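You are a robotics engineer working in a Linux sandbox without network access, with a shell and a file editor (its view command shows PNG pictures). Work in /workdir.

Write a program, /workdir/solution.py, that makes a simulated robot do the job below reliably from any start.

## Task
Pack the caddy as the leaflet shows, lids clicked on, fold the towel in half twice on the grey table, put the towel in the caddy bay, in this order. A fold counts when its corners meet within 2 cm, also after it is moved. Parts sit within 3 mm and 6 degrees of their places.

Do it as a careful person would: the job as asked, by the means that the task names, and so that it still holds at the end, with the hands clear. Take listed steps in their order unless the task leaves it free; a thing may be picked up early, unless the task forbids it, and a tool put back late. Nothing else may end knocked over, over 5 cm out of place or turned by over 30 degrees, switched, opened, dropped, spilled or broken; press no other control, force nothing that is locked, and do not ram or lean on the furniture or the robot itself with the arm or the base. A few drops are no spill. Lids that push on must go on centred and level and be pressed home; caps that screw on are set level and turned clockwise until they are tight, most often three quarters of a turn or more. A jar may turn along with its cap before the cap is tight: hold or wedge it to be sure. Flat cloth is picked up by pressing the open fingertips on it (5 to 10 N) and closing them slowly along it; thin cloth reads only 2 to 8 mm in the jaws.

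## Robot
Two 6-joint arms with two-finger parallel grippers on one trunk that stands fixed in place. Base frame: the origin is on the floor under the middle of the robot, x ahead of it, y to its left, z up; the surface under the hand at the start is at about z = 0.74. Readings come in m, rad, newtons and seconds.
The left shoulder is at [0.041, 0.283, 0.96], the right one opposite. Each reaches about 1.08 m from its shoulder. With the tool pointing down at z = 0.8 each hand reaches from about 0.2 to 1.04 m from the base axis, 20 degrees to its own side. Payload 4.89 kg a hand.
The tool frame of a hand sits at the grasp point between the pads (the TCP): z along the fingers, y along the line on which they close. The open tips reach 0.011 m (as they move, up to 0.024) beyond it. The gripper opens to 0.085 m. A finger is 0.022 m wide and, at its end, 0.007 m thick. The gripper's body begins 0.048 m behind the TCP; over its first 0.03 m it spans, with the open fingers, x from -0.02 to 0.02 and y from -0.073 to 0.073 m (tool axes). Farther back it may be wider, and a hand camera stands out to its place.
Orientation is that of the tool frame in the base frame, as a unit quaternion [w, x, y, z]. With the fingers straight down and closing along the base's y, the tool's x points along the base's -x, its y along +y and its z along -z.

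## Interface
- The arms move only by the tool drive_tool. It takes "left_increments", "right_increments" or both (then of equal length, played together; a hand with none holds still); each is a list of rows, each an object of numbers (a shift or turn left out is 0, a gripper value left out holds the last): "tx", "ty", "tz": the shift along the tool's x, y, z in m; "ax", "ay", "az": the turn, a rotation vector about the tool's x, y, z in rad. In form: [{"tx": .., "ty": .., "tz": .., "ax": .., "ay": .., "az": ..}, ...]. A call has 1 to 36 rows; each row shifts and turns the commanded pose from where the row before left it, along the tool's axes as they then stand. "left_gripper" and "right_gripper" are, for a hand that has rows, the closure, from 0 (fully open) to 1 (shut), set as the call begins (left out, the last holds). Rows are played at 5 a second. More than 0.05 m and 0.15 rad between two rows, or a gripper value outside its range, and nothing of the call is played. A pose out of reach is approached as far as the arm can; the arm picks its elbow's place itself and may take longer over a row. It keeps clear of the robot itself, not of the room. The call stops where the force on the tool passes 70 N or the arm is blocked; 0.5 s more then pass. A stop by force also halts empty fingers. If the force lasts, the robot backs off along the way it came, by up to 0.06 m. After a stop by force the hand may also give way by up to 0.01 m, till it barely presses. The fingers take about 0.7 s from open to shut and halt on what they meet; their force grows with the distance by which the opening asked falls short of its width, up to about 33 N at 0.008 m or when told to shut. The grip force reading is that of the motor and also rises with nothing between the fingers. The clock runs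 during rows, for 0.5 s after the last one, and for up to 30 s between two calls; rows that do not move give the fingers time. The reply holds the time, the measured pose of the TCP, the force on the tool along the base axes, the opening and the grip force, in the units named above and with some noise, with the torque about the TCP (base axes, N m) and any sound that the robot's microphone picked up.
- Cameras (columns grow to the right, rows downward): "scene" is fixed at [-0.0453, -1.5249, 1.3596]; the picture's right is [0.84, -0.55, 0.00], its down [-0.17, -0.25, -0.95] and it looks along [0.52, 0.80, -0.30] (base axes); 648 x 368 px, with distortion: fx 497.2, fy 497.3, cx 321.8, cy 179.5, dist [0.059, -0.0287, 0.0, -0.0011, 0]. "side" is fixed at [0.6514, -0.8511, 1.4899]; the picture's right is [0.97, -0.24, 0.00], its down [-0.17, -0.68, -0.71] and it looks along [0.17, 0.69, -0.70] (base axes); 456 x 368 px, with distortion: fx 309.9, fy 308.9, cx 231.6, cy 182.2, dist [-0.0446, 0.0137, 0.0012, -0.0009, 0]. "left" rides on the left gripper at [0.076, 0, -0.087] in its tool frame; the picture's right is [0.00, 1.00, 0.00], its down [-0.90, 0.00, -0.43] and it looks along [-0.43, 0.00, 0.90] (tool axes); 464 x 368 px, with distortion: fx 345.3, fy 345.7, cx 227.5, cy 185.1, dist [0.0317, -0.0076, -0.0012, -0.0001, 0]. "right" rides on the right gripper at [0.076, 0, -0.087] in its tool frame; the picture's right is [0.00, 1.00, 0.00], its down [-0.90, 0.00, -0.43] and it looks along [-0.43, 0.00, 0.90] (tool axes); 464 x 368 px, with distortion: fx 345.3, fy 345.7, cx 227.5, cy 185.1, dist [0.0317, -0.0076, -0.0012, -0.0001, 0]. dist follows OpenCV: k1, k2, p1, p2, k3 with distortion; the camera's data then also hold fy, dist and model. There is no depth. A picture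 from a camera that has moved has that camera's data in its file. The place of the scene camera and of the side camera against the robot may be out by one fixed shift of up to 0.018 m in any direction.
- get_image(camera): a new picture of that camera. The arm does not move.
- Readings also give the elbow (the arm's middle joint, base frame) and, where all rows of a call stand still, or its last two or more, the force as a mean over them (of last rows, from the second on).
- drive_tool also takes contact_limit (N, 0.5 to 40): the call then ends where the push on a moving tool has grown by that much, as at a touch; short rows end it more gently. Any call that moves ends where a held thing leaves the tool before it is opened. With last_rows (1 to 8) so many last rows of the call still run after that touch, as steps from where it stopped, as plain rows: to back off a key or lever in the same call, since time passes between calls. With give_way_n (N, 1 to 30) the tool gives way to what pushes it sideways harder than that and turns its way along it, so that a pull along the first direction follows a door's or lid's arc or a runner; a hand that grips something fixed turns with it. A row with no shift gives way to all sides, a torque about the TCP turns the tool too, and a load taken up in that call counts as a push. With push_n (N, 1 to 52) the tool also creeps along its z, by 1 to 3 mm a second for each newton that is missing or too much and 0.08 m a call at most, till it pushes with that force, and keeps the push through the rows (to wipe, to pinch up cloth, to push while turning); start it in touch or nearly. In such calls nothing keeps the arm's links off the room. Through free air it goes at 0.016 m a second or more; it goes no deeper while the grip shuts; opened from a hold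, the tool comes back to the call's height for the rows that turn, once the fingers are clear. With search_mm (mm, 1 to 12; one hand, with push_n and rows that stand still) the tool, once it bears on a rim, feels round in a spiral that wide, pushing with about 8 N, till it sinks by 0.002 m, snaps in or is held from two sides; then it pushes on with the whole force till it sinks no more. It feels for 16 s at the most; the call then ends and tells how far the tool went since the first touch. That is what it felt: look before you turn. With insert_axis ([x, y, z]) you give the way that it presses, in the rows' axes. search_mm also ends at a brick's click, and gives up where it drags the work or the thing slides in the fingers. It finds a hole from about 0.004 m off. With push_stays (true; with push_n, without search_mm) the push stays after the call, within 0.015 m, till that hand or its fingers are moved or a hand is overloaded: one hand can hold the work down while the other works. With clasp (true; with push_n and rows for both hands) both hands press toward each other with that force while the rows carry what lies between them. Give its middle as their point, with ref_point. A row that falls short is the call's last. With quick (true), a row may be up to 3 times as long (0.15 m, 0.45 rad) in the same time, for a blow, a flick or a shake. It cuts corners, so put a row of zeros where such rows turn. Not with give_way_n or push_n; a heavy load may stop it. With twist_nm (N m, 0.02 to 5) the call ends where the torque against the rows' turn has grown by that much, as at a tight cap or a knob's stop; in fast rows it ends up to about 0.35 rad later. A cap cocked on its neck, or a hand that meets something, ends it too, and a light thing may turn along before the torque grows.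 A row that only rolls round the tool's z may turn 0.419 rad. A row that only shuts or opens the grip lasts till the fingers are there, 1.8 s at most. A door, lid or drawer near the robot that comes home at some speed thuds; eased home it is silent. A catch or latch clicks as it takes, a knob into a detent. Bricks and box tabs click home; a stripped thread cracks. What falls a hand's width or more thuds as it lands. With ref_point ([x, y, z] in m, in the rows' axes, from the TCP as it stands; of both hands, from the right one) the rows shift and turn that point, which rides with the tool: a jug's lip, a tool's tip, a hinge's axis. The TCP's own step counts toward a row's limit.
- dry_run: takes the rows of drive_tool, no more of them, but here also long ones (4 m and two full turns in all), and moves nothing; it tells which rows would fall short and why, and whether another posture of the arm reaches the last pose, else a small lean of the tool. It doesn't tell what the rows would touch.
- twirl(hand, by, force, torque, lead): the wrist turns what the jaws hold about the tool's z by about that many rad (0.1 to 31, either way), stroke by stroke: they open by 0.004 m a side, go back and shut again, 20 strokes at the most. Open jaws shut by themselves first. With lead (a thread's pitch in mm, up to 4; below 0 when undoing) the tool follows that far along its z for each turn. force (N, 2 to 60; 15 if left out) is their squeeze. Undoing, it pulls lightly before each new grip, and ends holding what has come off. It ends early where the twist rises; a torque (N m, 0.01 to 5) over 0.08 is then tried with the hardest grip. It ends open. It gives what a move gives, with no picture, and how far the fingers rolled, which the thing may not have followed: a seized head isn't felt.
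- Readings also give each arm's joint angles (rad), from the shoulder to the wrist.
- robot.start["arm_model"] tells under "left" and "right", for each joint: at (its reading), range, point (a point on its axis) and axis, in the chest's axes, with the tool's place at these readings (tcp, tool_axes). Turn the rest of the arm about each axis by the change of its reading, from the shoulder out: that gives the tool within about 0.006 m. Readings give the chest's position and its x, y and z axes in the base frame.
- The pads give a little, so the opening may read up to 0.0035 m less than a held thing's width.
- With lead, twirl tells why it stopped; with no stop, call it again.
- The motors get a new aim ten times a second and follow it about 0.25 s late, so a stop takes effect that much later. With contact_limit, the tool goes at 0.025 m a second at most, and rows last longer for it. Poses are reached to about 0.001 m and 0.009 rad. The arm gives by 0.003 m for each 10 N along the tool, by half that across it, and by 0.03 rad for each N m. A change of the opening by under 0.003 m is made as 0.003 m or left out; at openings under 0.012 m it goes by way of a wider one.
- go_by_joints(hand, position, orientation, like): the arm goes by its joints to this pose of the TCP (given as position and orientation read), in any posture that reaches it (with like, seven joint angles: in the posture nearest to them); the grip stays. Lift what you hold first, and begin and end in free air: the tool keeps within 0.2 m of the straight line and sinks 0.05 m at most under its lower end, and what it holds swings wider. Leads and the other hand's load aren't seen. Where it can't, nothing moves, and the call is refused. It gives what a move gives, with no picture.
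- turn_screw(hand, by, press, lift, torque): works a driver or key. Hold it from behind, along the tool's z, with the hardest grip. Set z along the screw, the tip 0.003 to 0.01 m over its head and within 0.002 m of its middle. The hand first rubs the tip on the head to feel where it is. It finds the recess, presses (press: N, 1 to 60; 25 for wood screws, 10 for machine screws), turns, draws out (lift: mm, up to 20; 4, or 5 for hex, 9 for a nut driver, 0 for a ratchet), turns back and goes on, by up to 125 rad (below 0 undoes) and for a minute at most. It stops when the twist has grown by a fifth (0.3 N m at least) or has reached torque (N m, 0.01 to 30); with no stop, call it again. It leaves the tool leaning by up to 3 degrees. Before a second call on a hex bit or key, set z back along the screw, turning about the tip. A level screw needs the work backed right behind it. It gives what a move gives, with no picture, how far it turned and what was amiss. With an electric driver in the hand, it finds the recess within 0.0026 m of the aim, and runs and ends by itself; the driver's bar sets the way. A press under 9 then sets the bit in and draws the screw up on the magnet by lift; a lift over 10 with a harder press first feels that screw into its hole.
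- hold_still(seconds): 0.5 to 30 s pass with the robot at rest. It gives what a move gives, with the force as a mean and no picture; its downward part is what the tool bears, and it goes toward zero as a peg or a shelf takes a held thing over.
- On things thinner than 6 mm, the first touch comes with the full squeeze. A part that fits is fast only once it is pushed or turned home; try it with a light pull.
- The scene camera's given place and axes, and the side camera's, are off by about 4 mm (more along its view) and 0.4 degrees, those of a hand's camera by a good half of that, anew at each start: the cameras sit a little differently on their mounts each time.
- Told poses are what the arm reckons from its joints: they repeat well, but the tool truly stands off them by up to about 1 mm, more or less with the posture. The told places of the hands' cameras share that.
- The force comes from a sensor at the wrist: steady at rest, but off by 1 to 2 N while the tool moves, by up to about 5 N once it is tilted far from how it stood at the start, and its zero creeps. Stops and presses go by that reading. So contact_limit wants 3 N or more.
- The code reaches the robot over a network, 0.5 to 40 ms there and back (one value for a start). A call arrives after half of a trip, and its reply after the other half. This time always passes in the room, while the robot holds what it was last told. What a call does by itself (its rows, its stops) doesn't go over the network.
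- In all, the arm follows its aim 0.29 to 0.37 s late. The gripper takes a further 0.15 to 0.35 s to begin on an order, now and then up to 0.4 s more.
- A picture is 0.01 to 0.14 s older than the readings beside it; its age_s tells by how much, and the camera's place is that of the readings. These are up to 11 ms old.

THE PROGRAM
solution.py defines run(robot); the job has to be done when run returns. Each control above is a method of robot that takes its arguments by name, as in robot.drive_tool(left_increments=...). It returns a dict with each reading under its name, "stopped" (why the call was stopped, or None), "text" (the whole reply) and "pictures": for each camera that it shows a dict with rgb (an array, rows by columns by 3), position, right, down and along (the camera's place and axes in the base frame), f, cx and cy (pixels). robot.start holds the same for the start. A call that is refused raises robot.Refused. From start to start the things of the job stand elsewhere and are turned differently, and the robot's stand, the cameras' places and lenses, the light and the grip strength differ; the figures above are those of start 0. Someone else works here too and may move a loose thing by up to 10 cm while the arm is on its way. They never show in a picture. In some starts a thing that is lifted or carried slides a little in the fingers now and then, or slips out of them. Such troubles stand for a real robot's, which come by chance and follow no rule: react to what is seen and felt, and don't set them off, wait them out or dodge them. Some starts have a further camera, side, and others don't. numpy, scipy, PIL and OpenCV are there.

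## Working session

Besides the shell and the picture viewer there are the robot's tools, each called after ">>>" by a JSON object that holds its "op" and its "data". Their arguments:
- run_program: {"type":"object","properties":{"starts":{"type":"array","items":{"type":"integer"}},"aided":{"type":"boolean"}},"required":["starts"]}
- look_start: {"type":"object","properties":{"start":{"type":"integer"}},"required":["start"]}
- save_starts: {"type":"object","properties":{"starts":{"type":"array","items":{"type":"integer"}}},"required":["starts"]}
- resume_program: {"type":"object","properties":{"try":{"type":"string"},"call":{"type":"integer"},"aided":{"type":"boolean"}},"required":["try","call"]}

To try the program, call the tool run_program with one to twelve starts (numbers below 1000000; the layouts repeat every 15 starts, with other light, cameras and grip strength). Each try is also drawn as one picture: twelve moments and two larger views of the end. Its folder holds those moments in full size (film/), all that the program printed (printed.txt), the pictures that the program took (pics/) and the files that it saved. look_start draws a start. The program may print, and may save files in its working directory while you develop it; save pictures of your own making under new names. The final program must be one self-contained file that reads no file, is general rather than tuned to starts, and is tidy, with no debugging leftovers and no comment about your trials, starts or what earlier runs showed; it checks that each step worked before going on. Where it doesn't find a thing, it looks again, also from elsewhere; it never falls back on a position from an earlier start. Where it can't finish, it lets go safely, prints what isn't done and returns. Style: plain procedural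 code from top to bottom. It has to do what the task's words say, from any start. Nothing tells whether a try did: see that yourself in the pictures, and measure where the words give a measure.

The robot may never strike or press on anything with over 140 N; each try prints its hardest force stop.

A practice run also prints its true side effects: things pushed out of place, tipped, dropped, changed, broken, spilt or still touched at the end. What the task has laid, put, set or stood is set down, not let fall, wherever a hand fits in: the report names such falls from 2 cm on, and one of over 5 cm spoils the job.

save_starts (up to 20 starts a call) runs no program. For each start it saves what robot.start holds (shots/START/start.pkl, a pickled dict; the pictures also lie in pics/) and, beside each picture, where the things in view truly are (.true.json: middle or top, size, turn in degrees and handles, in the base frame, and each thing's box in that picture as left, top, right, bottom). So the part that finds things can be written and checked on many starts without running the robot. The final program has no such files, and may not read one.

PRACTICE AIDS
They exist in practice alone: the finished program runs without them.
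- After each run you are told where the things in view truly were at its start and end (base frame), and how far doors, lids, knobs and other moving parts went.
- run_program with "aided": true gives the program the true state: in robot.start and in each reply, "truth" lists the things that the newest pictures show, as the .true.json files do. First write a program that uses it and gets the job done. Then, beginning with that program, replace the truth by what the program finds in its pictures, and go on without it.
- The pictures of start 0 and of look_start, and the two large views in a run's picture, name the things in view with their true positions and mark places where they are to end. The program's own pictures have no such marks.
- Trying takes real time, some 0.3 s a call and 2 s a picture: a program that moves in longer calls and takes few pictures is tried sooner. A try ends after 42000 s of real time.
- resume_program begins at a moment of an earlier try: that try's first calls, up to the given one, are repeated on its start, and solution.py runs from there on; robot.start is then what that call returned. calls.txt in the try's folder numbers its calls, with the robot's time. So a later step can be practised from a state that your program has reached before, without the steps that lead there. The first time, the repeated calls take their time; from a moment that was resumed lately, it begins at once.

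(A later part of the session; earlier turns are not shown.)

```bash
cd /workdir; cat src/c_vision.py
```

```text
# ---------------------------------------------------------------- seeing

def make_view(picture, hand, pose, opening):
    """A picture without distortion or colour cast, with its camera and what the fingers hide."""
    lens = np.array([[picture["f"], 0, picture["cx"]], [0, picture.get("fy", picture["f"]), picture["cy"]],
                     [0, 0, 1.0]])
    size = picture["rgb"].shape[1::-1]
    maps = cv2.initUndistortRectifyMap(lens, np.array(picture.get("dist", np.zeros(5)), float), None, lens,
                                       size, cv2.CV_32FC1)
    rgb = cv2.remap(picture["rgb"].astype(np.float32), *maps, cv2.INTER_CUBIC, borderMode=cv2.BORDER_REPLICATE)
    view = {"hand": hand, "lens": lens, "size": size, "position": np.array(picture["position"], float),
            "axes": np.array([picture["right"], picture["down"], picture["along"]], float)}
    view["clear"] = np.zeros(size[::-1], np.uint8)
    view["clear"][3:-3, 3:-3] = 1
    for side in (-1, 1):
        finger = [(x * half, side * (opening / 2 + y), tip_reach(opening) + z) for x in (-1, 1)
                  for half, y, z in ((0.013, -0.002, 0.001), (0.013, 0.009, 0.001), (0.014, 0.021, -0.025),
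                                     (0.018, 0.062 - opening / 3, -0.06), (0.013, -0.003, -0.06))]
        corners = project(view, pose[:3] + np.array(finger) @ tool_axes(pose).T)
        cv2.fillConvexPoly(view["clear"], cv2.convexHull(corners.astype(np.int32)), 0)
    if hand not in state["white"]:
        pixels = cv2.blur(rgb, (5, 5))[view["clear"] > 0]
        top = pixels.max(1)
        grey = np.median(pixels[(pixels.min(1) > 0.78 * top) & (top > 50) & (top < 235)], axis=0)
        state["white"][hand] = (grey / grey.mean()).astype(np.float32)
    view["rgb"] = np.maximum(rgb, 0) / state["white"][hand]
    view["grey"] = view["rgb"].mean(2)
    view["hsv"] = cv2.cvtColor(cv2.GaussianBlur(view["rgb"], (0, 0), 0.8), cv2.COLOR_RGB2HSV)
    return view


def look(hand):
    picture = state["robot"].get_image(camera=hand)["pictures"][hand]
    return make_view(picture, hand, pose_of(hand), float(reading(hand, "opening")))


def camera(view):
    """Position and axes of the view's camera, put right by what is known of its mount."""
    mount = state["mount"][view["hand"]]
    return view["position"] + mount[:3] @ view["axes"], Rotation.from_rotvec(mount[3:]).as_matrix() @ view["axes"]


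def project(view, points):
    position, axes = camera(view)
    seen = (np.asarray(points, float) - position) @ (view["lens"] @ axes).T
    return seen[..., :2] / np.maximum(seen[..., 2:], 0.01)


def on_level(view, pixels, z):
    """Where the lines of sight through pixels meet the level plane at height z."""
    position, axes = camera(view)
    pixels = np.asarray(pixels, float)
    sight = np.concatenate([pixels, np.ones_like(pixels[..., :1])], -1) @ np.linalg.inv(view["lens"] @ axes).T
    return (position + sight * (z - position[2]) / np.minimum(sight[..., 2:], -1e-6))[..., :2]


def sample(image, pixels):
    pixels = np.asarray(pixels, np.float32)
    flat = pixels.reshape(-1, pixels.shape[-2], 2)
    values = cv2.remap(image.astype(np.float32), flat[..., 0], flat[..., 1], cv2.INTER_LINEAR)
    return values.reshape(pixels.shape[:-1] + image.shape[2:])


def plan_grid(middle, half_x, half_y, cell):
    """Table points as a picture: x grows with the row and y with the column."""
    xs, ys = (np.arange(-half, half, cell) for half in (half_x, half_y))
    return np.stack(np.meshgrid(xs + middle[0], ys + middle[1], indexing="ij"), -1)


def plan_view(view, image, grid, z):
    return sample(image, project(view, np.dstack([grid, np.full(grid.shape[:2], z)])))


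def painted(view, colour):
    hue, tolerance, least, most = PAINT[colour]
    h, s, v = cv2.split(view["hsv"])
    return ((np.abs(wrapped(h - hue, 360)) < tolerance) & (s > least) & (s <= most) & (v > 14)
            & (view["clear"] > 0)).astype(np.uint8)


def tint(view, colour):
    """How much of a colour each pixel has, in a measure that mixes evenly across a blurred edge."""
    pure = cv2.cvtColor(np.array([[[PAINT[colour][0], 1, 1]]], np.float32), cv2.COLOR_HSV2RGB)[0, 0]
    return view["rgb"] @ unit(pure - pure.mean())


def blobs(mask, least):
    """The pixels (column, row) of each patch of a mask, the largest first."""
    count, labels, stats, _ = cv2.connectedComponentsWithStats(mask.astype(np.uint8))
    order = sorted(range(1, count), key=lambda k: -stats[k, cv2.CC_STAT_AREA])
    return [np.argwhere(labels == k)[:, ::-1] for k in order if stats[k, cv2.CC_STAT_AREA] >= least]


def disc_mean(image, radius):
    reach = int(np.ceil(radius))
    disc = (np.hypot(*np.mgrid[-reach:reach + 1, -reach:reach + 1]) <= radius).astype(np.float32)
    return cv2.filter2D(image.astype(np.float32), -1, disc / disc.sum(), borderType=cv2.BORDER_CONSTANT)


# A shape is a list of convex parts; each part is given by the closed loops that span it.

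def loop(corners, spacing):
    corners = np.array(corners, float)
    return np.concatenate([np.linspace(a, b, max(1, int(length(b - a) / spacing)), endpoint=False)
                           for a, b in zip(corners, np.roll(corners, -1, 0))])


def box_part(x0, x1, y0, y1, heights, spacing):
    return [loop([(x0, y0, z), (x1, y0, z), (x1, y1, z), (x0, y1, z)], spacing) for z in heights]


def round_shape(profile):
    angles = np.arange(60) * np.pi / 30
    rings = [np.c_[radius * heading(angles).T, np.full(60, z)] for radius, z in profile]
    return [[a, b] for a, b in zip(rings, rings[1:])]


def caddy_shape():
    return [box_part(-0.096, 0.1, -0.1375, 0.1375, (TABLE, BAY_TOP), 0.005),
            box_part(0.094, 0.165, -0.1375, 0.1375, (TABLE, ROW_TOP), 0.005),
            box_part(-0.064, 0.0134, -0.1925, -0.135, (TABLE, TABLE + 0.0125), 0.005)]


def bottle_shape(foot):
    profile = [(0.028, z) for z in np.arange(0.003, 0.065, 0.01)]
    profile += [(0.027, 0.072), (0.025, 0.087), (0.027, 0.102), (0.028, 0.112), (NECK / 2, 0.124),
                (NECK / 2, 0.132), (NECK / 2, BOTTLE_HEIGHT)]
    return round_shape([(radius, foot + z) for radius, z in profile])


def lid_shape(foot):
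    return round_shape([(LID_WIDTH / 2, foot), (LID_WIDTH / 2, foot + LID_HEIGHT - 0.001)])


def display_shape(foot):
    return [box_part(DISPLAY_X - 0.0083, DISPLAY_X + 0.0083, -0.0174, 0.0174, [foot + WATCH_HEIGHT], 0.001)]


def divider_shape(foot):
    """The bright upper edge of a divider: its top and the two bevels."""
    edge = [(-0.0315, 0.056), (-0.0157, DIVIDER_HEIGHT), (0.0157, DIVIDER_HEIGHT), (0.0315, 0.056)]
    return [[loop([(x0, -0.0015, foot + z0), (x1, -0.0015, foot + z1), (x1, 0.0015, foot + z1),
                   (x0, 0.0015, foot + z0)], 0.0007)] for (x0, z0), (x1, z1) in zip(edge, edge[1:])]


def outline(view, shape, place):
    """The points of a shape on its outline in a view, and the outward direction there."""
    fine = 3
    filled = np.zeros((view["size"][1] * fine, view["size"][0] * fine), np.uint8)
    points, ahead = [], []
    for part in shape:
        corners = (project(view, placed(place, np.concatenate(part))) + 0.5) * fine - 0.5
        cv2.fillConvexPoly(filled, cv2.convexHull(np.round(corners * 16).astype(np.int32)), 1, shift=4)
        for ring in part:
            points.append((ring + np.roll(ring, -1, 0)) / 2)
            ahead.append(np.roll(ring, -1, 0))
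    points, ahead = np.concatenate(points), np.concatenate(ahead)
    pixels = project(view, placed(place, points))
    normals = unit(project(view, placed(place, ahead)) - pixels)[:, ::-1] * [1, -1]
    outer, inner = (sample(filled, (pixels + way * 0.7 * normals + 0.5) * fine - 0.5) > 0.5 for way in (1, -1))
    normals[outer] *= -1
    keep = (outer != inner) & (sample(view["clear"], pixels) > 0.99)
    return points[keep], pixels[keep], normals[keep]


def find_edges(view, colour, pixels, normals, search):
    """How far out along each normal the thing ends, in pixels; not a number where that isn't seen.

    The thing is known by its colour or by being "light" or "dark" against what is around it.
    """
    steps = np.arange(-search - 2, search + 2.01, 0.5)
    lines = pixels[:, None] + steps[:, None] * normals[:, None]
    image = tint(view, colour) if colour in PAINT else view["grey"] * (1 if colour == "light" else -1)
    profile = sample(cv2.GaussianBlur(image, (0, 0), 0.7), lines)
    fall = (profile[:, :-2] - profile[:, 2:]) * (sample(view["clear"], lines)[:, 1:-1] > 0.99)
    if colour in PAINT:
        mask = painted(view, colour)
        inside, outside = (sample(mask, lines[:, 1:-1] + way * 2.5 * normals[:, None]) for way in (-1, 1))
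        allowed = (inside > 0.5) & (outside < 0.5)
    else:
        allowed = np.ones(fall.shape, bool)
    allowed[:, :2] = allowed[:, -2:] = False
    rows = np.arange(len(pixels))
    best = np.clip(np.argmax(fall * allowed, 1), 1, fall.shape[1] - 2)
    before, peak, after = (fall[rows, best + k] for k in (-1, 0, 1))
    offsets = steps[best + 1] + 0.25 * (after - before) / np.maximum(2 * peak - before - after, 1e-6)
    good = allowed[rows, best] & (peak >= np.maximum(before, after)) & (peak > (1.5 if colour in PAINT else 3.0))
    return np.where(good, offsets - 0.3 * (colour in PAINT), np.nan)


def fit(views, shape, colour, place, searches=(12, 5, 2.5), free="xyh"):
    """Fit a shape's outline to the edges in views.

    What may change: x, y, the heading (h), the height (z) and the mount of the views' camera (m).
    Gives the place, the change of height and the share of the outline that lies on an edge.
    """
    hand = views[0]["hand"]
    values = np.array([*place, 0.0, *state["mount"][hand]])
    chosen = np.array([name in free for name in "xyhzmmmmmm"])
    expected = np.array([0.05, 0.05, 0.3, 0.02, 0.003, 0.003, 0.003, 0.006, 0.006, 0.006])
    centre = np.array([*place, 0.0, *np.zeros(6)])
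    share = 0.0

    def misses(trial, marks):
        values[chosen] = trial
        state["mount"][hand] = values[4:].copy()
        return np.concatenate([((project(view, placed(values, points + [0, 0, values[3]])) - edges) * normals).sum(1)
                               for view, points, edges, normals in marks] + [((values - centre) / expected)[chosen]])

    for search in searches:
        marks, total = [], 0
        lifted = [[ring + [0, 0, values[3]] for ring in part] for part in shape]
        for view in views:
            points, pixels, normals = outline(view, lifted, values)
            if len(points) < 10:
                continue
            offsets = find_edges(view, colour, pixels, normals, search)
            seen = ~np.isnan(offsets)
            total += len(points)
            marks.append((view, points[seen] - [0, 0, values[3]], (pixels + offsets[:, None] * normals)[seen],
                          normals[seen]))
        if sum(len(mark[1]) for mark in marks) < 12:
            return values[:3], values[3], 0.0
        best = least_squares(misses, values[chosen], args=(marks,), loss="cauchy", f_scale=search / 4,
                             x_scale=expected[chosen], max_nfev=25).x
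        share = np.sum(np.abs(misses(best, marks)[:-chosen.sum()]) < 1.5) / total
    return values[:3], values[3], share


# ---------------------------------------------------------------- finding the things

def table_grid(cell):
    return plan_grid((0.87, -0.12), 0.3, 0.78, cell)


def ground(point):
    """The height of the table, or of the caddy's floor, at a point."""
    point = relative(state["caddy"], point)
    inside = np.all(np.abs(point) < (0.095, 0.136)) or np.all(np.abs(point - POCKET) < (0.036, 0.027))
    return CADDY_FLOOR if inside else TABLE


def caddy_only(view):
    """The view without the bottles and lids that may stand before the caddy's outline."""
    covered = cv2.dilate(sum(painted(view, colour) for colour in COLOURS), np.ones((13, 13), np.uint8))
    return {**view, "clear": view["clear"] * (covered == 0)}


def find_caddy(view):
    grid = table_grid(0.003)
    blue = plan_view(view, painted(view, "blue"), grid, TABLE + 0.03) > 0.5
    blue = cv2.morphologyEx(blue.astype(np.uint8), cv2.MORPH_CLOSE, np.ones((5, 5), np.uint8))
    for patch in blobs(cv2.morphologyEx(blue, cv2.MORPH_OPEN, np.ones((33, 33), np.uint8)), 3500):
        points = grid[patch[:, 1], patch[:, 0]]
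        middle, _, angle = cv2.minAreaRect(points.astype(np.float32))
        place = np.array([*middle, wrapped(angle * DEGREE, np.pi / 2)])
        place[:2] = placed(place, (relative(place, points)[:, 0].min() + 0.096, 0.0))
        place, _, share = fit([caddy_only(view)], caddy_shape(), "blue", place, (20, 12, 5, 2.5))
        if share > 0.55:
            return place
    return None


def round_part(kind, foot):
    return bottle_shape(foot) if kind == "bottle" else lid_shape(foot)


def find_round(views, kind, colour):
    """The place of the bottle or the lid of a colour, outside the caddy's bottle row."""
    cell = 0.003
    grid = table_grid(cell)
    inside, seen, around = np.zeros((3, *grid.shape[:2]))
    for view in views:
        mask = painted(view, colour)
        for z in ((0.015, 0.045, 0.075, 0.11, 0.135) if kind == "bottle" else (0.01,)):
            paint, clear = (plan_view(view, image, grid, TABLE + z) for image in (mask, view["clear"]))
            inside += disc_mean(paint, 0.022 / cell)
            seen += disc_mean(clear, 0.022 / cell)
            if kind == "lid":
                around += (25 * disc_mean(paint, 0.04 / cell) - 16 * disc_mean(paint, 0.032 / cell)) / 9
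    score = (inside - 2 * around) / (seen + (1.0 if kind == "bottle" else 0.2))
    score[np.all(np.abs(relative(state["caddy"], grid) - (ROW_X, 0.0)) < (0.05, 0.15), axis=-1)] = 0
    for _ in range(3):
        point = grid[np.unravel_index(np.argmax(score), score.shape)]
        if score.max() < 0.4:
            break
        score[length(grid - point) < 0.03] = 0
        for view in views:
            place, _, share = fit([view], round_part(kind, ground(point)), colour, (*point, 0.0), (8, 4, 2.5), "xy")
            if share > 0.5 and length(place[:2] - point) < 0.015:
                return place
    return None


def find_watch(view, foot=TABLE):
    """The stopwatch's place, heading toward its buttons: a light display off the middle of a black case."""
    grid = table_grid(0.0015)
    grey, clear = (plan_view(view, image, grid, foot + WATCH_HEIGHT) for image in (view["grey"], view["clear"]))
    red = plan_view(view, tint(view, "red") * painted(view, "red"), grid, foot + WATCH_HEIGHT / 2)
    dark = cv2.morphologyEx(grey, cv2.MORPH_OPEN, cv2.getStructuringElement(cv2.MORPH_ELLIPSE, (15, 15)))
    found = []
    for patch in blobs((grey > 1.7 * dark + 12) & (clear > 0.99), 130):
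        middle, sides, angle = cv2.minAreaRect(grid[patch[:, 1], patch[:, 0]].astype(np.float32))
        if not (0.028 < max(sides) < 0.042 and 0.011 < min(sides) < 0.024):
            continue
        angle = angle * DEGREE + (np.pi / 2 if sides[0] > sides[1] else 0.0)
        signs = []
        for way in (angle, angle + np.pi):
            ahead, aside = np.moveaxis(relative((*middle, way), grid), -1, 0)
            buttons = np.hypot(ahead - 0.024, np.abs(aside) - 0.0105) < 0.005
            beyond_case = (np.abs(ahead - 0.034) < 0.004) & (np.abs(aside) < 0.01)
            signs.append(red[buttons].max(initial=0) + grey[beyond_case].sum() / 70)
        angle += np.pi * np.argmax(signs)
        place, _, share = fit([view], display_shape(foot), "light",
                              (*(middle - DISPLAY_X * heading(angle)), wrapped(angle)), (4, 2.5))
        if share > 0.7:
            found.append((max(signs) - min(signs), place))
    return max(found, key=lambda item: item[0])[1] if found else None


def find_rack(view):
    """The place of the wooden rack behind the caddy, heading along its grooves."""
    grid = table_grid(0.002)
    wood = plan_view(view, painted(view, "brown"), grid, TABLE + 0.015) > 0.5
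    wood = cv2.morphologyEx(wood.astype(np.uint8), cv2.MORPH_CLOSE, np.ones((9, 9), np.uint8))
    for patch in blobs(cv2.morphologyEx(wood, cv2.MORPH_OPEN, np.ones((9, 9), np.uint8)), 400):
        middle, sides, angle = cv2.minAreaRect(grid[patch[:, 1], patch[:, 0]].astype(np.float32))
        if 0.06 < max(sides) < 0.13 and 0.025 < min(sides) < 0.07:
            return np.array([*middle, wrapped(angle * DEGREE + (np.pi / 2 if sides[0] > sides[1] else 0.0), np.pi)])
    return None


def find_dividers(view, rack):
    """The places of the dividers in a view along the rack: thin light edges of a known course."""
    xs = np.linspace(-0.03, 0.03, 21)
    course = np.c_[xs, 0 * xs, CADDY_FLOOR + DIVIDER_HEIGHT - np.maximum(np.abs(xs) - 0.0157, 0) * 1.27]
    grid = plan_grid((0.0, 0.0), 0.036, 0.06, 0.001)
    grey = cv2.GaussianBlur(view["grey"], (0, 0), 1.0)
    angles = rack[2] + np.arange(-12, 13, 3) * DEGREE
    scores = []
    for angle in angles:
        points = np.pad(placed(rack, grid), ((0, 0), (0, 0), (0, 1)))[:, :, None] + placed((0, 0, angle), course)
        across = np.array([*(0.0035 * heading(angle + np.pi / 2)), 0.0])
        edge, *flanks = (sample(grey, project(view, points + side * across)) for side in (0, -1, 1))
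        scores.append(np.tanh(5 * (edge / (np.maximum(*flanks) + 1) - 1)).mean(-1))
    scores, found = np.array(scores), []
    for _ in range(3):
        k, row, column = np.unravel_index(np.argmax(scores), scores.shape)
        if scores[k, row, column] < 0.25:
            break
        scores[:, np.abs(grid[..., 1] - grid[row, column, 1]) < 0.025] = 0
        place, _, share = fit([view], divider_shape(CADDY_FLOOR), "light", (*placed(rack, grid[row, column]), angles[k]),
                              (3, 2, 1.5))
        if share > 0.5:
            found.append(place)
    return sorted(found, key=lambda place: place[1])


def find_towel(view, cell=0.002):
    """A plan of the table around the towel, and the mask of the towel in it."""
    grid = plan_grid((0.9, 0.15), 0.4, 0.55, cell)
    mask = painted(view, "pink") & (view["hsv"][..., 1] < 0.62) | painted(view, "pink") & ~painted(view, "red")
    plan = plan_view(view, mask, grid, TABLE + 0.003) > 0.5
    patches = blobs(cv2.morphologyEx(plan.astype(np.uint8), cv2.MORPH_OPEN, np.ones((3, 3), np.uint8)), 0.008 / cell ** 2)
    return grid[patches[0][:, 1], patches[0][:, 0]] if patches else None


def read_leaflet(view):
    """The colours of the four round bottle tops in the leaflet's plan, from the robot's left."""
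    blue = painted(view, "blue") | (view["grey"] < 0.45 * np.percentile(view["grey"], 90))
    spots = []
    for colour in COLOURS:
        hue, tolerance = PAINT[colour][:2]
        h, s, _ = cv2.split(view["hsv"])
        for patch in blobs((np.abs(wrapped(h - hue, 360)) < tolerance + 2) & (s > 0.45) & (view["clear"] > 0), 50):
            middle, radius = cv2.minEnclosingCircle(patch.astype(np.float32))
            ring = np.array(middle) + (1.2 * radius + 1) * heading(np.arange(24) * np.pi / 12).T
            if len(patch) > 0.55 * np.pi * radius ** 2 and sample(blue, ring).mean() > 0.5:
                spots.append((colour, np.array(middle), radius))
    for _, middle, radius in spots:
        row = [(on_level(view, pixel, TABLE)[1], colour) for colour, pixel, _ in spots
               if length(pixel - middle) < 9.5 * radius and abs(pixel[1] - middle[1]) < 1.5 * radius]
        if sorted(colour for _, colour in row) == sorted(COLOURS):
            return [colour for _, colour in sorted(row, reverse=True)]
    return None
```

```bash
cd /workdir; cat src/d_pack.py; cat src/z_run.py; cat src/dev.py; cat off.py
```

```text
# ---------------------------------------------------------------- keeping clear

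def obstacles(without=None):
    """What stands on the table, as rounded upright blocks: x, y, heading, half sides, rounding, top."""
    caddy = state["caddy"]
    row_top = CADDY_FLOOR + (BOTTLE_HEIGHT + 0.022 if state["stowed"] else DIVIDER_HEIGHT)
    blocks = [(*caddy, 0.097, 0.1375, 0.0, BAY_TOP + 0.005),
              (*placed(caddy, (ROW_X, 0.0)), caddy[2], 0.0355, 0.1375, 0.0, row_top),
              (*placed(caddy, POCKET), caddy[2], 0.039, 0.03, 0.0, TABLE + 0.014),
              (*state["rack"], 0.02, 0.047, 0.0, TABLE + 0.022)]
    sizes = {"bottle": (0.0, 0.0, 0.028, TABLE + BOTTLE_HEIGHT), "lid": (0.0, 0.0, 0.024, TABLE + SPOUT_TOP),
             "watch": (0.014, 0.006, 0.018, TABLE + WATCH_HEIGHT)}
    blocks += [(*place, *sizes[thing[0]]) for thing, place in state["loose"].items() if thing != without]
    blocks += [(*point, 0.0, 0.0, 0.0, 0.008, TABLE + 0.04) for point in state["towel"]]
    return np.array(blocks)


def distance_to(blocks, points):
    """How far each point is from the nearest block."""
    offsets = points[:, None, :2] - blocks[:, :2]
    sides = np.stack([(offsets * heading(blocks[:, 2] + turn).T).sum(-1) for turn in (0.0, np.pi / 2)], -1)
    beside = length(np.maximum(np.abs(sides) - blocks[:, 3:5], 0.0)) - blocks[:, 5]
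    above = points[:, None, 2] - blocks[:, 6]
    return np.where((beside > 0) & (above > 0), np.hypot(beside, above), np.maximum(beside, above)).min(1)


def clearance(blocks, pose, opening):
    """The least room between the hand, taken as a cluster of balls, and the things or the table."""
    tip = tip_reach(opening)
    balls = [(0.0, 0.0, -0.09, 0.042), (0.0, 0.0, -0.14, 0.045), (0.0, 0.0, -0.19, 0.05), (0.0, 0.0, -0.242, 0.07),
             (0.082, 0.0, -0.095, 0.028), (0.045, 0.0, -0.115, 0.02)]
    for side in (-1, 1):
        balls += [(0.0, side * 0.05, -0.063, 0.023), (0.0, side * (opening / 4 + 0.031), -0.036, 0.017),
                  (0.0, side * (opening / 2 + 0.01), tip - 0.032, 0.013)]
    upper = len(balls)
    balls += [(x, side * (opening / 2 + 0.0035), tip - z, 0.005) for side in (-1, 1) for x in (-0.007, 0.007)
              for z in (0.004, 0.016)]
    balls = np.array(balls)
    points = pose[:3] + balls[:, :3] @ tool_axes(pose).T
    return min((distance_to(blocks, points) - balls[:, 3]).min(), (points[:, 2] - balls[:, 3] - TABLE)[:upper].min())


def travel(hand, goal, height=0.96, **options):
    """Go to a pose by way of a height at which the hand and its load clear everything."""
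    here = pose_of(hand)
    ways = [within_reach(hand, at_height(pose, height)) for pose in (here, goal) if pose[2] < height - 0.005]
    move(hand, *ways, goal, **options)


def overview_pose(hand):
    return pose_at((0.62, 0.30, 1.2), -35 * DEGREE, 5 * DEGREE) if hand == "left" else pose_at((0.7, -0.4, 1.2))


# ---------------------------------------------------------------- taking stock

def lookouts():
    """Poses from which the right hand's camera sees the table, part by part."""
    return [pose_at((x, y, z), yaw * DEGREE, tilt * DEGREE) for x, y, z, yaw, tilt in (
        (0.70, -0.45, 1.2, 0, 0), (0.74, -0.16, 1.18, 0, 10), (0.72, -0.66, 1.18, 0, 5), (0.84, -0.3, 1.1, 20, 10),
        (0.66, -0.08, 1.15, 35, 10), (0.6, -0.35, 1.25, 0, -10))]


def search_for(name, finder, first=()):
    """Look from one pose after another until the finder makes out its thing."""
    for pose in [*first, *lookouts()]:
        travel("right", within_reach("right", pose), rest=1)
        found = finder(look("right"))
        if found is not None:
            return found
    raise Trouble(f"can't find the {name}")


def above_caddy(yaw=0.0):
    middle = placed(state["caddy"], (0.04, -0.01))
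    return pose_at((*(middle - 0.04 * heading(yaw)), 1.1), yaw)


def calibrate():
    """See the caddy from three sides and from close by, and learn from it how the right camera sits."""
    views = []
    for pose in (above_caddy(np.pi / 2), above_caddy(), above_caddy(-np.pi / 2),
                 pose_at((*placed(state["caddy"], (0.1, 0.0)), 0.97), -np.pi / 2),
                 pose_at((*placed(state["caddy"], (0.1, 0.0)), 0.97), state["caddy"][2])):
        move("right", pose, rest=2)
        views.append(look("right"))
    place, _, share = fit(views, caddy_shape(), "blue", state["caddy"], (12, 6, 3, 2), "xyhm")
    if share < 0.6:
        state["mount"]["right"] = np.zeros(6)
        state["caddy"] = search_for("caddy", find_caddy)
        raise Trouble("the views of the caddy don't agree")
    state["caddy"] = place


def track_caddy(view):
    """Measure the caddy anew from close by; gives how far it has gone, or None if the view doesn't match."""
    place, _, share = fit([view], caddy_shape(), "blue", state["caddy"], (8, 4, 2.5))
    change = length(placed(place, (ROW_X, 0.0)) - placed(state["caddy"], (ROW_X, 0.0)))
    print("track", place, share, change)
    if share < 0.35:
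        return None
    state["caddy"] = place
    return change


def hover_at(make_pose, height):
    """Bring the right hand to a pose over the caddy, wherever that stands by now."""
    for _ in range(3):
        travel("right", make_pose(), height, rest=1)
        view = look("right")
        change = track_caddy(view)
        if change is None:
            state["caddy"] = search_for("caddy", find_caddy, [above_caddy()])
        elif change < 0.004:
            return view
    raise Trouble("the caddy doesn't stay where it was seen")


def note_things(views):
    """Bring the places of the loose things up to date with what the views show."""
    for thing in [(kind, colour) for kind in ("bottle", "lid") for colour in COLOURS]:
        if thing not in state["stowed"]:
            place = find_round(views, *thing)
            if place is not None:
                state["loose"][thing] = place
    for view in views:
        towel = find_towel(view, 0.015) if view["hand"] == "left" else None
        if towel is not None:
            state["towel"] = towel


def locate(things):
    """Look over the table until the things are seen; gives those that were."""
    for thing in things:
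        state["loose"].pop(thing, None)
    views = [look("left")]
    for pose in lookouts()[1:]:
        travel("right", within_reach("right", pose), rest=1)
        views = [look("right"), *views[-2:]]
        note_things(views)
        if all(thing in state["loose"] for thing in things):
            break
    return [thing for thing in things if thing in state["loose"]]


# ---------------------------------------------------------------- dividers

def pick_divider():
    """Take a divider out of the rack by its faces; gives the tilt of the hand."""
    tilt, opening = 15 * DEGREE, 0.02
    rack = state["rack"]
    side_view = pose_at((*placed(rack, (-0.02, 0.0)), 0.94), rack[2] - np.pi / 2)
    travel("right", within_reach("right", side_view), rest=2, opening=FULL_OPENING)
    dividers = find_dividers(look("right"), rack)
    if not dividers:
        state["rack"] = search_for("rack", find_rack)
        raise Trouble("no divider seen in the rack")
    place = dividers[0]
    grasp = tips_at((*place[:2], CADDY_FLOOR + DIVIDER_HEIGHT - DIVIDER_GRIP), place[2], tilt, 0.003)
    move("right", within_reach("right", at_height(grasp, 0.94)), raised(grasp, 0.04), opening=opening, rest=1)
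    view = look("right")
    again, _, share = fit([view], divider_shape(CADDY_FLOOR), "light", place, (4, 2.5), "y")
    if share < 0.35 or length(again[:2] - place[:2]) > 0.002:
        raise Trouble("the divider isn't where it was seen")
    if feel("right", grasp, 6.0):
        move("right", raised(grasp, 0.05))
        raise Trouble("the fingers met something over the rack")
    settle("right", grasp)
    if not 0.0005 < set_jaws("right", 0.0) < 0.006:
        set_jaws("right", opening)
        move("right", raised(grasp, 0.05))
        raise Trouble("missed the divider")
    move("right", raised(grasp, 0.03), step=0.015)
    move("right", within_reach("right", raised(grasp, 0.11)))
    return tilt


def insert_divider(y):
    tilt = pick_divider()

    def seated(above=0.0, aside=(0.0, 0.0)):
        point = placed(state["caddy"], np.add((ROW_X, y), aside))
        return tips_at((*point, CADDY_FLOOR + DIVIDER_HEIGHT - DIVIDER_GRIP + above), state["caddy"][2], tilt, 0.003)

    entry = ROW_TOP - CADDY_FLOOR
    view = hover_at(lambda: seated(entry + 0.015), seated(0.1)[2])
    print("slot", find_slot(view, y))
    aside = TEST_ASIDE[int(round(y / PITCH)) + 1]
    down = list(-tool_axes(seated())[2])
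    move("right", seated(entry + 0.008, aside), rest=1)
    settle("right", seated(entry + 0.008, aside))
    feel("right", seated(entry - 0.014, aside), 4.0, 0.002)
    for _ in range(3):
        print("divider at", aside, (pose_of("right") - seated())[:3] * 1000, reading("right", "force"), reading("right", "moment"))
        if pose_of("right")[2] < seated(entry - 0.009)[2]:
            break
        wait(["right"], 1, push_n=10, search_mm=5, insert_axis=down)
    else:
        raise Trouble("the divider doesn't enter its slot")
    feel("right", at_height(pose_of("right"), seated(-0.006)[2]), 10.0, 0.005)
    left = pose_of("right")[2] - seated()[2]
    print("divider left", left, reading("right", "force"))
    if left > 0.002:
        wait(["right"], 10, push_n=25, insert_axis=down)
        print("divider left", pose_of("right")[2] - seated()[2], reading("right", "force"))
    set_jaws("right", 0.016)
    move("right", at_height(pose_of("right"), 0.9))


# ---------------------------------------------------------------- picking up and setting down

def grasp_for(thing, place, yaw, tilt):
    """The pose that grasps a thing, the opening to come with and the width to be found."""
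    if thing[0] == "bottle":
        opening, width = 0.06, NECK
        ahead, z = 0.009 * np.sin(tilt), 0.127 + 0.009 * np.sin(tilt) ** 2
    elif thing[0] == "lid":
        opening, width = 0.066, LID_WIDTH
        ahead, z = 0.012 * np.sin(tilt), 0.003 + 0.011 * np.sin(tilt)
    elif abs(wrapped(yaw - place[2], np.pi)) < np.pi / 4:
        opening, width = 0.066, WATCH_WIDTH
        place = placed(place, (0.007, 0.0))
        ahead, z = 0.0, 0.003 + 0.011 * abs(np.sin(tilt))
    else:
        opening, width = 0.078, WATCH_LENGTH
        ahead, z = 0.0, 0.0145
    return tips_at((*(place[:2] + ahead * heading(yaw)), TABLE + z), yaw, tilt, width), opening, width


def plan_grasp(thing):
    """The best hand, yaw and tilt for a thing, and whether it can go into the caddy in that grip."""
    place, blocks, plans = state["loose"][thing], obstacles(thing), []
    for hand in HANDS:
        outward = bearing(place[:2] - PAN_AXIS[hand][:2]) - INWARD[hand]
        if thing[0] == "watch":
            ways = [(wrapped(place[2] + k * np.pi / 2), tilt) for k in range(4)
                    for tilt in ((0,) if k % 2 else (0, 10, 20, 30, 40, -10, -20, -30, -40))]
        else:
            ways = [(outward + turn * DEGREE, tilt) for turn in range(-90, 91, 15) for tilt in range(0, 66, 8)]
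        for yaw, tilt in ways:
            pose, opening, width = grasp_for(thing, place, yaw, tilt * DEGREE)
            spare = min(spare_reach(hand, pose), spare_reach(hand, backed(pose, 0.045)))
            if spare < 0.005 or abs(yaw) > 150 * DEGREE:
                continue
            room = min(clearance(blocks, backed(pose, back), opening) for back in (0.0, 0.025, 0.05))
            direct = hand == "right" and {"bottle": tilt <= 40, "lid": tilt == 0,
                                          "watch": width == WATCH_LENGTH}[thing[0]]
            cost = (abs(tilt) + 10 * abs(yaw - outward) + 100 * (not direct) + 2000 * max(0.0, 0.016 - spare)
                    + 3000 * max(0.0, 0.015 - room) + 40000 * max(0.0, 0.004 - room))
            plans.append((cost, hand, yaw, tilt * DEGREE, direct))
    if not plans:
        raise Trouble(f"the {' '.join(thing[::-1])} is out of reach")
    return min(plans)


def sight(view, thing):
    """A thing's place from close by, or None if it isn't about where it was."""
    if thing[0] == "watch":
        return find_watch(view)
    shape = bottle_shape(TABLE) if thing[0] == "bottle" else lid_shape(TABLE)
    place, _, share = fit([view], shape, thing[1], state["loose"][thing], (24, 10, 4, 2.5), "xy")
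    print('sight share', share)
    return place if share > 0.25 else find_round([view], *thing)


def pick(thing):
    """Grasp a thing and lift it a little; gives the hand, the grasp's yaw and tilt, and if it suits the caddy."""
    for _ in range(4):
        _, hand, yaw, tilt, direct = plan_grasp(thing)
        if hand == "left":
            travel("right", overview_pose("right"))
        grasp, opening, width = grasp_for(thing, state["loose"][thing], yaw, tilt)
        travel(hand, backed(grasp, 0.045), opening=0.08, rest=1)
        place = sight(look(hand), thing)
        if place is None:
            raise Trouble(f"the {' '.join(thing[::-1])} isn't where it was seen")
        change, state["loose"][thing] = place - state["loose"][thing], place
        if length(change[:2]) < 0.012 and abs(wrapped(change[2])) < 0.15:
            break
    else:
        raise Trouble(f"the {' '.join(thing[::-1])} doesn't stay in place")
    yaw += wrapped(change[2])
    grasp, opening, width = grasp_for(thing, place, yaw, tilt)
    move(hand, backed(grasp, 0.035), opening=opening)
    if feel(hand, grasp, 5.0, 0.005):
        move(hand, backed(grasp, 0.045))
        raise Trouble(f"the fingers met something at the {' '.join(thing[::-1])}")
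    settle(hand, grasp)
    found = set_jaws(hand, width - 0.008)
    print("grip", thing, found, reading(hand, "gripper_force"), reading(hand, "force"))
    if not -0.0055 < found - width < 0.006:
        set_jaws(hand, opening)
        move(hand, backed(grasp, 0.045))
        raise Trouble(f"missed the {' '.join(thing[::-1])}")
    state["held"] = {"hand": hand, "thing": thing, "width": width, "opening": opening}
    move(hand, within_reach(hand, raised(grasp, 0.025), 0.005), step=0.0125)
    return hand, yaw - place[2], tilt, direct


def check_hold():
    held = state["held"]
    if abs(reading(held["hand"], "opening") - held["width"]) > 0.006:
        raise Trouble(f"the {' '.join(held['thing'][::-1])} slipped out of the fingers")


def carry_height(thing):
    return 1.06 if thing[0] == "bottle" else 0.96


def release(opening=None):
    held, state["held"] = state["held"], None
    set_jaws(held["hand"], opening or held["opening"])
    state["loose"].pop(held["thing"], None)


def bring_nearer(thing, hand, turn, tilt):
    """Set what a hand holds on a free spot where the right hand can take it from straight above."""
    spots = plan_grid(placed(state["caddy"], (0.03, 0.37)), 0.09, 0.2, 0.01).reshape(-1, 2)
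    room = distance_to(obstacles(thing), np.c_[spots, np.full(len(spots), TABLE)])
    for k in np.argsort(-np.minimum(room, 0.1) + 0.02 * length(spots - state["caddy"][:2])):
        yaw = bearing(spots[k] - PAN_AXIS[hand][:2]) - INWARD[hand]
        place = np.array([*spots[k], wrapped(yaw - turn) if thing[0] == "watch" else 0.0])
        pose, opening, _ = grasp_for(thing, place, yaw, tilt)
        if (spare_reach("right", raised(grasp_for(thing, place, 0.0, 0.0)[0], 0.045)) > 0.025
                and spare_reach(hand, raised(pose, 0.1)) > 0.01 and clearance(obstacles(thing), pose, opening) > 0.005):
            break
    else:
        raise Trouble("no free spot on the table")
    travel(hand, raised(pose, 0.03), carry_height(thing))
    check_hold()
    if not feel(hand, raised(pose, -0.006), 4.0):
        raise Trouble("didn't feel the table")
    release()
    state["loose"][thing] = place
    move(hand, backed(pose_of(hand), 0.05))
    if hand == "left":
        travel(hand, overview_pose(hand), opening=FULL_OPENING)


def fetch(thing):
    """End with the thing in the right hand in a grip that suits the caddy; gives its yaw to the thing and tilt."""
    for _ in range(3):
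        hand, turn, tilt, direct = pick(thing)
        if direct:
            return turn, tilt
        bring_nearer(thing, hand, turn, tilt)
    raise Trouble(f"no good grip on the {' '.join(thing[::-1])}")


# ---------------------------------------------------------------- bottles, lids and stopwatch

def compartment(colour):
    y = (1.5 - state["order"].index(colour)) * PITCH
    return np.array([*placed(state["caddy"], (ROW_X, y)), state["caddy"][2]])


def stow_bottle(colour):
    thing = ("bottle", colour)
    _, tilt = fetch(thing)

    def standing(above=0.0):
        place = compartment(colour)
        return raised(grasp_for(thing, place, place[2], tilt)[0], CADDY_FLOOR - TABLE + above)

    hover_at(lambda: standing(0.095), carry_height(thing))
    check_hold()
    feel("right", standing(-0.006), 4.0, 0.005)
    left = pose_of("right")[2] - standing()[2]
    print("bottle left", left, reading("right", "force"), pose_of("right")[:2] - standing()[:2])
    if left > 0.02:
        raise Trouble("the bottle doesn't go into its compartment")
    release(0.054)
    state["stowed"].add(thing)
    move("right", backed(pose_of("right"), 0.045), rest=1)
    place, _, share = fit([look("right")], bottle_shape(CADDY_FLOOR)[-4:], colour, compartment(colour), (10, 4, 2.5), "xy")
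    print("bottle off", place - compartment(colour), share)


def click_lid(colour):
    thing = ("lid", colour)
    fetch(thing)
    state.setdefault("mouth", {})
    mouth = compartment(colour)

    def on_bottle(above=0.0):
        place = compartment(colour)
        return raised(grasp_for(thing, place, place[2], 0.0)[0], CADDY_FLOOR - TABLE + BOTTLE_HEIGHT + above)

    hover_at(lambda: on_bottle(0.06), 0.98)
    check_hold()
    move("right", on_bottle(0.008), rest=1)
    settle("right", on_bottle(0.008))
    state["heard"].clear()
    feel("right", on_bottle(-0.025), 6.0, 0.002)
    print("lid touch", pose_of("right")[2] - on_bottle()[2], reading("right", "force"), state["heard"])
    for push in (20, 35, 50):
        wait(["right"], 5, push_n=push)
        print("lid push", push, pose_of("right")[2] - on_bottle()[2], reading("right", "force"), state["heard"])
        if state["heard"]:
            break
    wait(["right"], 5, push_n=2)
    print("lid eased", pose_of("right")[2] - on_bottle()[2], reading("right", "force"), state["heard"])
    release(0.058)
    state["stowed"].add(thing)
    move("right", at_height(pose_of("right"), 0.96), rest=1)
    look("right")


def stow_watch():
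    thing = ("watch", "black")
    state["loose"][thing] = search_for("stopwatch", find_watch)
    turn, _ = fetch(thing)

    def lying(above=0.0):
        place = np.array([*placed(state["caddy"], POCKET), state["caddy"][2]])
        return raised(grasp_for(thing, place, place[2] + wrapped(turn), 0.0)[0], CADDY_FLOOR - TABLE + above)

    hover_at(lambda: lying(0.06), carry_height(thing))
    check_hold()
    move("right", lying(0.02), rest=1)
    settle("right", lying(0.02))
    feel("right", lying(-0.006), 4.0, 0.003)
    print("watch left", pose_of("right")[2] - lying()[2], reading("right", "force"))
    release()
    state["stowed"].add(thing)
    move("right", raised(pose_of("right"), 0.06), rest=1)
    print("watch off", find_watch(look("right"), CADDY_FLOOR), placed(state["caddy"], POCKET), state["caddy"][2])


def attempt(step, *arguments, tries=3):
    for _ in range(tries):
        try:
            return step(*arguments)
        except Trouble as trouble:
            print("Trying again:", trouble)
            if state["held"]:
                release()
            travel("left", overview_pose("left"))
    raise Trouble(f"{step.__name__} failed")


def stow_next(kind, step):
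    wanted = [(kind, colour) for colour in COLOURS if (kind, colour) not in state["stowed"]]
    seen = locate(wanted)
    if not seen:
        raise Trouble(f"can't find a {kind}")
    step(min(seen, key=lambda thing: plan_grasp(thing)[0])[1])


def pack():
    move_hands({hand: [at_height(pose_of(hand), 1.1), overview_pose(hand)] for hand in HANDS},
               openings={hand: FULL_OPENING for hand in HANDS})
    state["caddy"] = search_for("caddy", find_caddy)
    attempt(calibrate)
    behind = pose_at((*placed(state["caddy"], (0.12, 0.02)), 1.05), 0.0, 15 * DEGREE)
    state["rack"] = search_for("rack", find_rack, [behind])
    reading_pose = pose_at((*placed(state["rack"], (-0.08, -0.06)), 1.03), 0.0, 30 * DEGREE)
    state["order"] = search_for("plan on the leaflet", read_leaflet, [reading_pose, shifted(reading_pose, (0.04, -0.06, 0))])
    for y in (-PITCH, 0.0, PITCH):
        attempt(insert_divider, y)
    for _ in COLOURS:
        attempt(stow_next, "bottle", stow_bottle)
    for _ in COLOURS:
        attempt(stow_next, "lid", click_lid)
    attempt(stow_watch)


def run(robot):
    state.clear()
    state.update(robot=robot, reply=robot.start, heard=[], white={}, mount={hand: np.zeros(6) for hand in HANDS},
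                 loose={}, stowed=set(), towel=[], held=None)
    try:
        pack()
        travel("right", above_caddy(), rest=1)
        look("right")
    except Trouble as trouble:
        print("Not done:", trouble)


# ======== development only
import pickle as _pk, time as _time, sys as _sys, builtins as _bi
np.set_printoptions(precision=4, suppress=True, linewidth=200)
_LOG=open('log.txt','w'); _N=[0,0]
def print(*a):
    t=state.get('reply',{}).get('t',0)
    s=' '.join(('%.4f'%x if isinstance(x,(float,np.floating)) else str(x)) for x in a).replace('np.float64','').replace('np.float32','')
    _LOG.write('[%6.1f c%d] %s\n'%(t,_N[1],s)); _LOG.flush()
def _stack(): 
    f=_sys._getframe(2); o=[]
    while f and f.f_code.co_name!='run':
        if f.f_code.co_name not in('w','attempt','move_hands','follow','drive','<lambda>','stow_next','pack'): o.append(f.f_code.co_name)
        f=f.f_back
    return '<'.join(o[:4])
class _R:
    def __init__(s,r): s.r=r; s.start=r.start; s.Refused=r.Refused
    def drive_tool(s,**k):
        _N[1]+=1; r=s.r.drive_tool(**k)
        ex=[l for l in r['text'].split('\n') if not l.startswith(('left','right','chest','t:'))]
        ex=[l[:260] for l in ex if 'changed by as much as was asked' not in l]
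        if ex: state['reply']=r; print('   !',_stack(),ex)
        return r
    def get_image(s,camera):
        _N[1]+=1; r=s.r.get_image(camera=camera); _N[0]+=1
        tag=_stack().split('<'); tag=tag[1] if tag[0]=='look' and len(tag)>1 else tag[0]
        st={k:v for k,v in state.items() if k not in('robot','reply')}
        _pk.dump((r['pictures'][camera],r.get('truth'),{k:v for k,v in state['reply'].items() if k not in('pictures','truth')},st),open('%03d_%s_%s.pkl'%(_N[1],camera,tag),'wb'))
        state['truth']=r.get('truth')
        return r
    def __getattr__(s,n): return getattr(s.r,n)
def _trace(n,show=True):
    f=globals()[n]
    def w(*a,**k):
        r=f(*a,**k)
        print(n,*[x for x in a if isinstance(x,(str,tuple,float))],'->',r if show else '')
        return r
    w.__name__=n; globals()[n]=w
for _n in ('find_caddy','find_rack','find_dividers','read_leaflet','find_watch','pick','sight'): _trace(_n)
_cal=calibrate
def calibrate():
    _cal(); print('calibrated',state['caddy'],state['mount']['right']*1000)
_run=run
def run(robot):
    t=_time.time()
    try: _run(_R(robot))
    except Exception:
        import traceback; print(traceback.format_exc()); raise
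    finally: print('wall',_time.time()-t)

TEST_ASIDE=[(0.0028,0),(-0.0025,0.0012),(0,-0.0018)]
_att=attempt
def attempt(step,*a,**k):
    try: _att(step,*a,tries=2)
    except Trouble as t: print('GAVE UP',t)
import pickle,cv2,numpy as np,glob,sys
np.set_printoptions(precision=4,suppress=True,linewidth=200)
exec(open('/workdir/final.py').read())
from mont import mont
def lv(f):
    pic,truth,reply,st=pickle.load(open(f,'rb'))
    state.clear(); state.update(st); state['reply']=reply
    hand=f.split('/')[-1].split('_')[1]
    return make_view(pic,hand,pose_of(hand),float(reading(hand,'opening'))),truth
def img(view,k=2):
    im=np.clip(view['rgb'][:,:,::-1],0,255).astype(np.uint8)
    return cv2.resize(im,None,fx=k,fy=k,interpolation=cv2.INTER_CUBIC)
def dots(im,px,col=(0,255,255),k=2,r=1):
    for p in np.reshape(px,(-1,2)):
        if np.isfinite(p).all() and np.abs(p).max()<5000: cv2.circle(im,tuple(np.round(((p+.5)*k-.5)*8).astype(int)),r*8,col,-1,shift=3)
def tr(truth,name): return [t for t in truth if name in t['name']]
```

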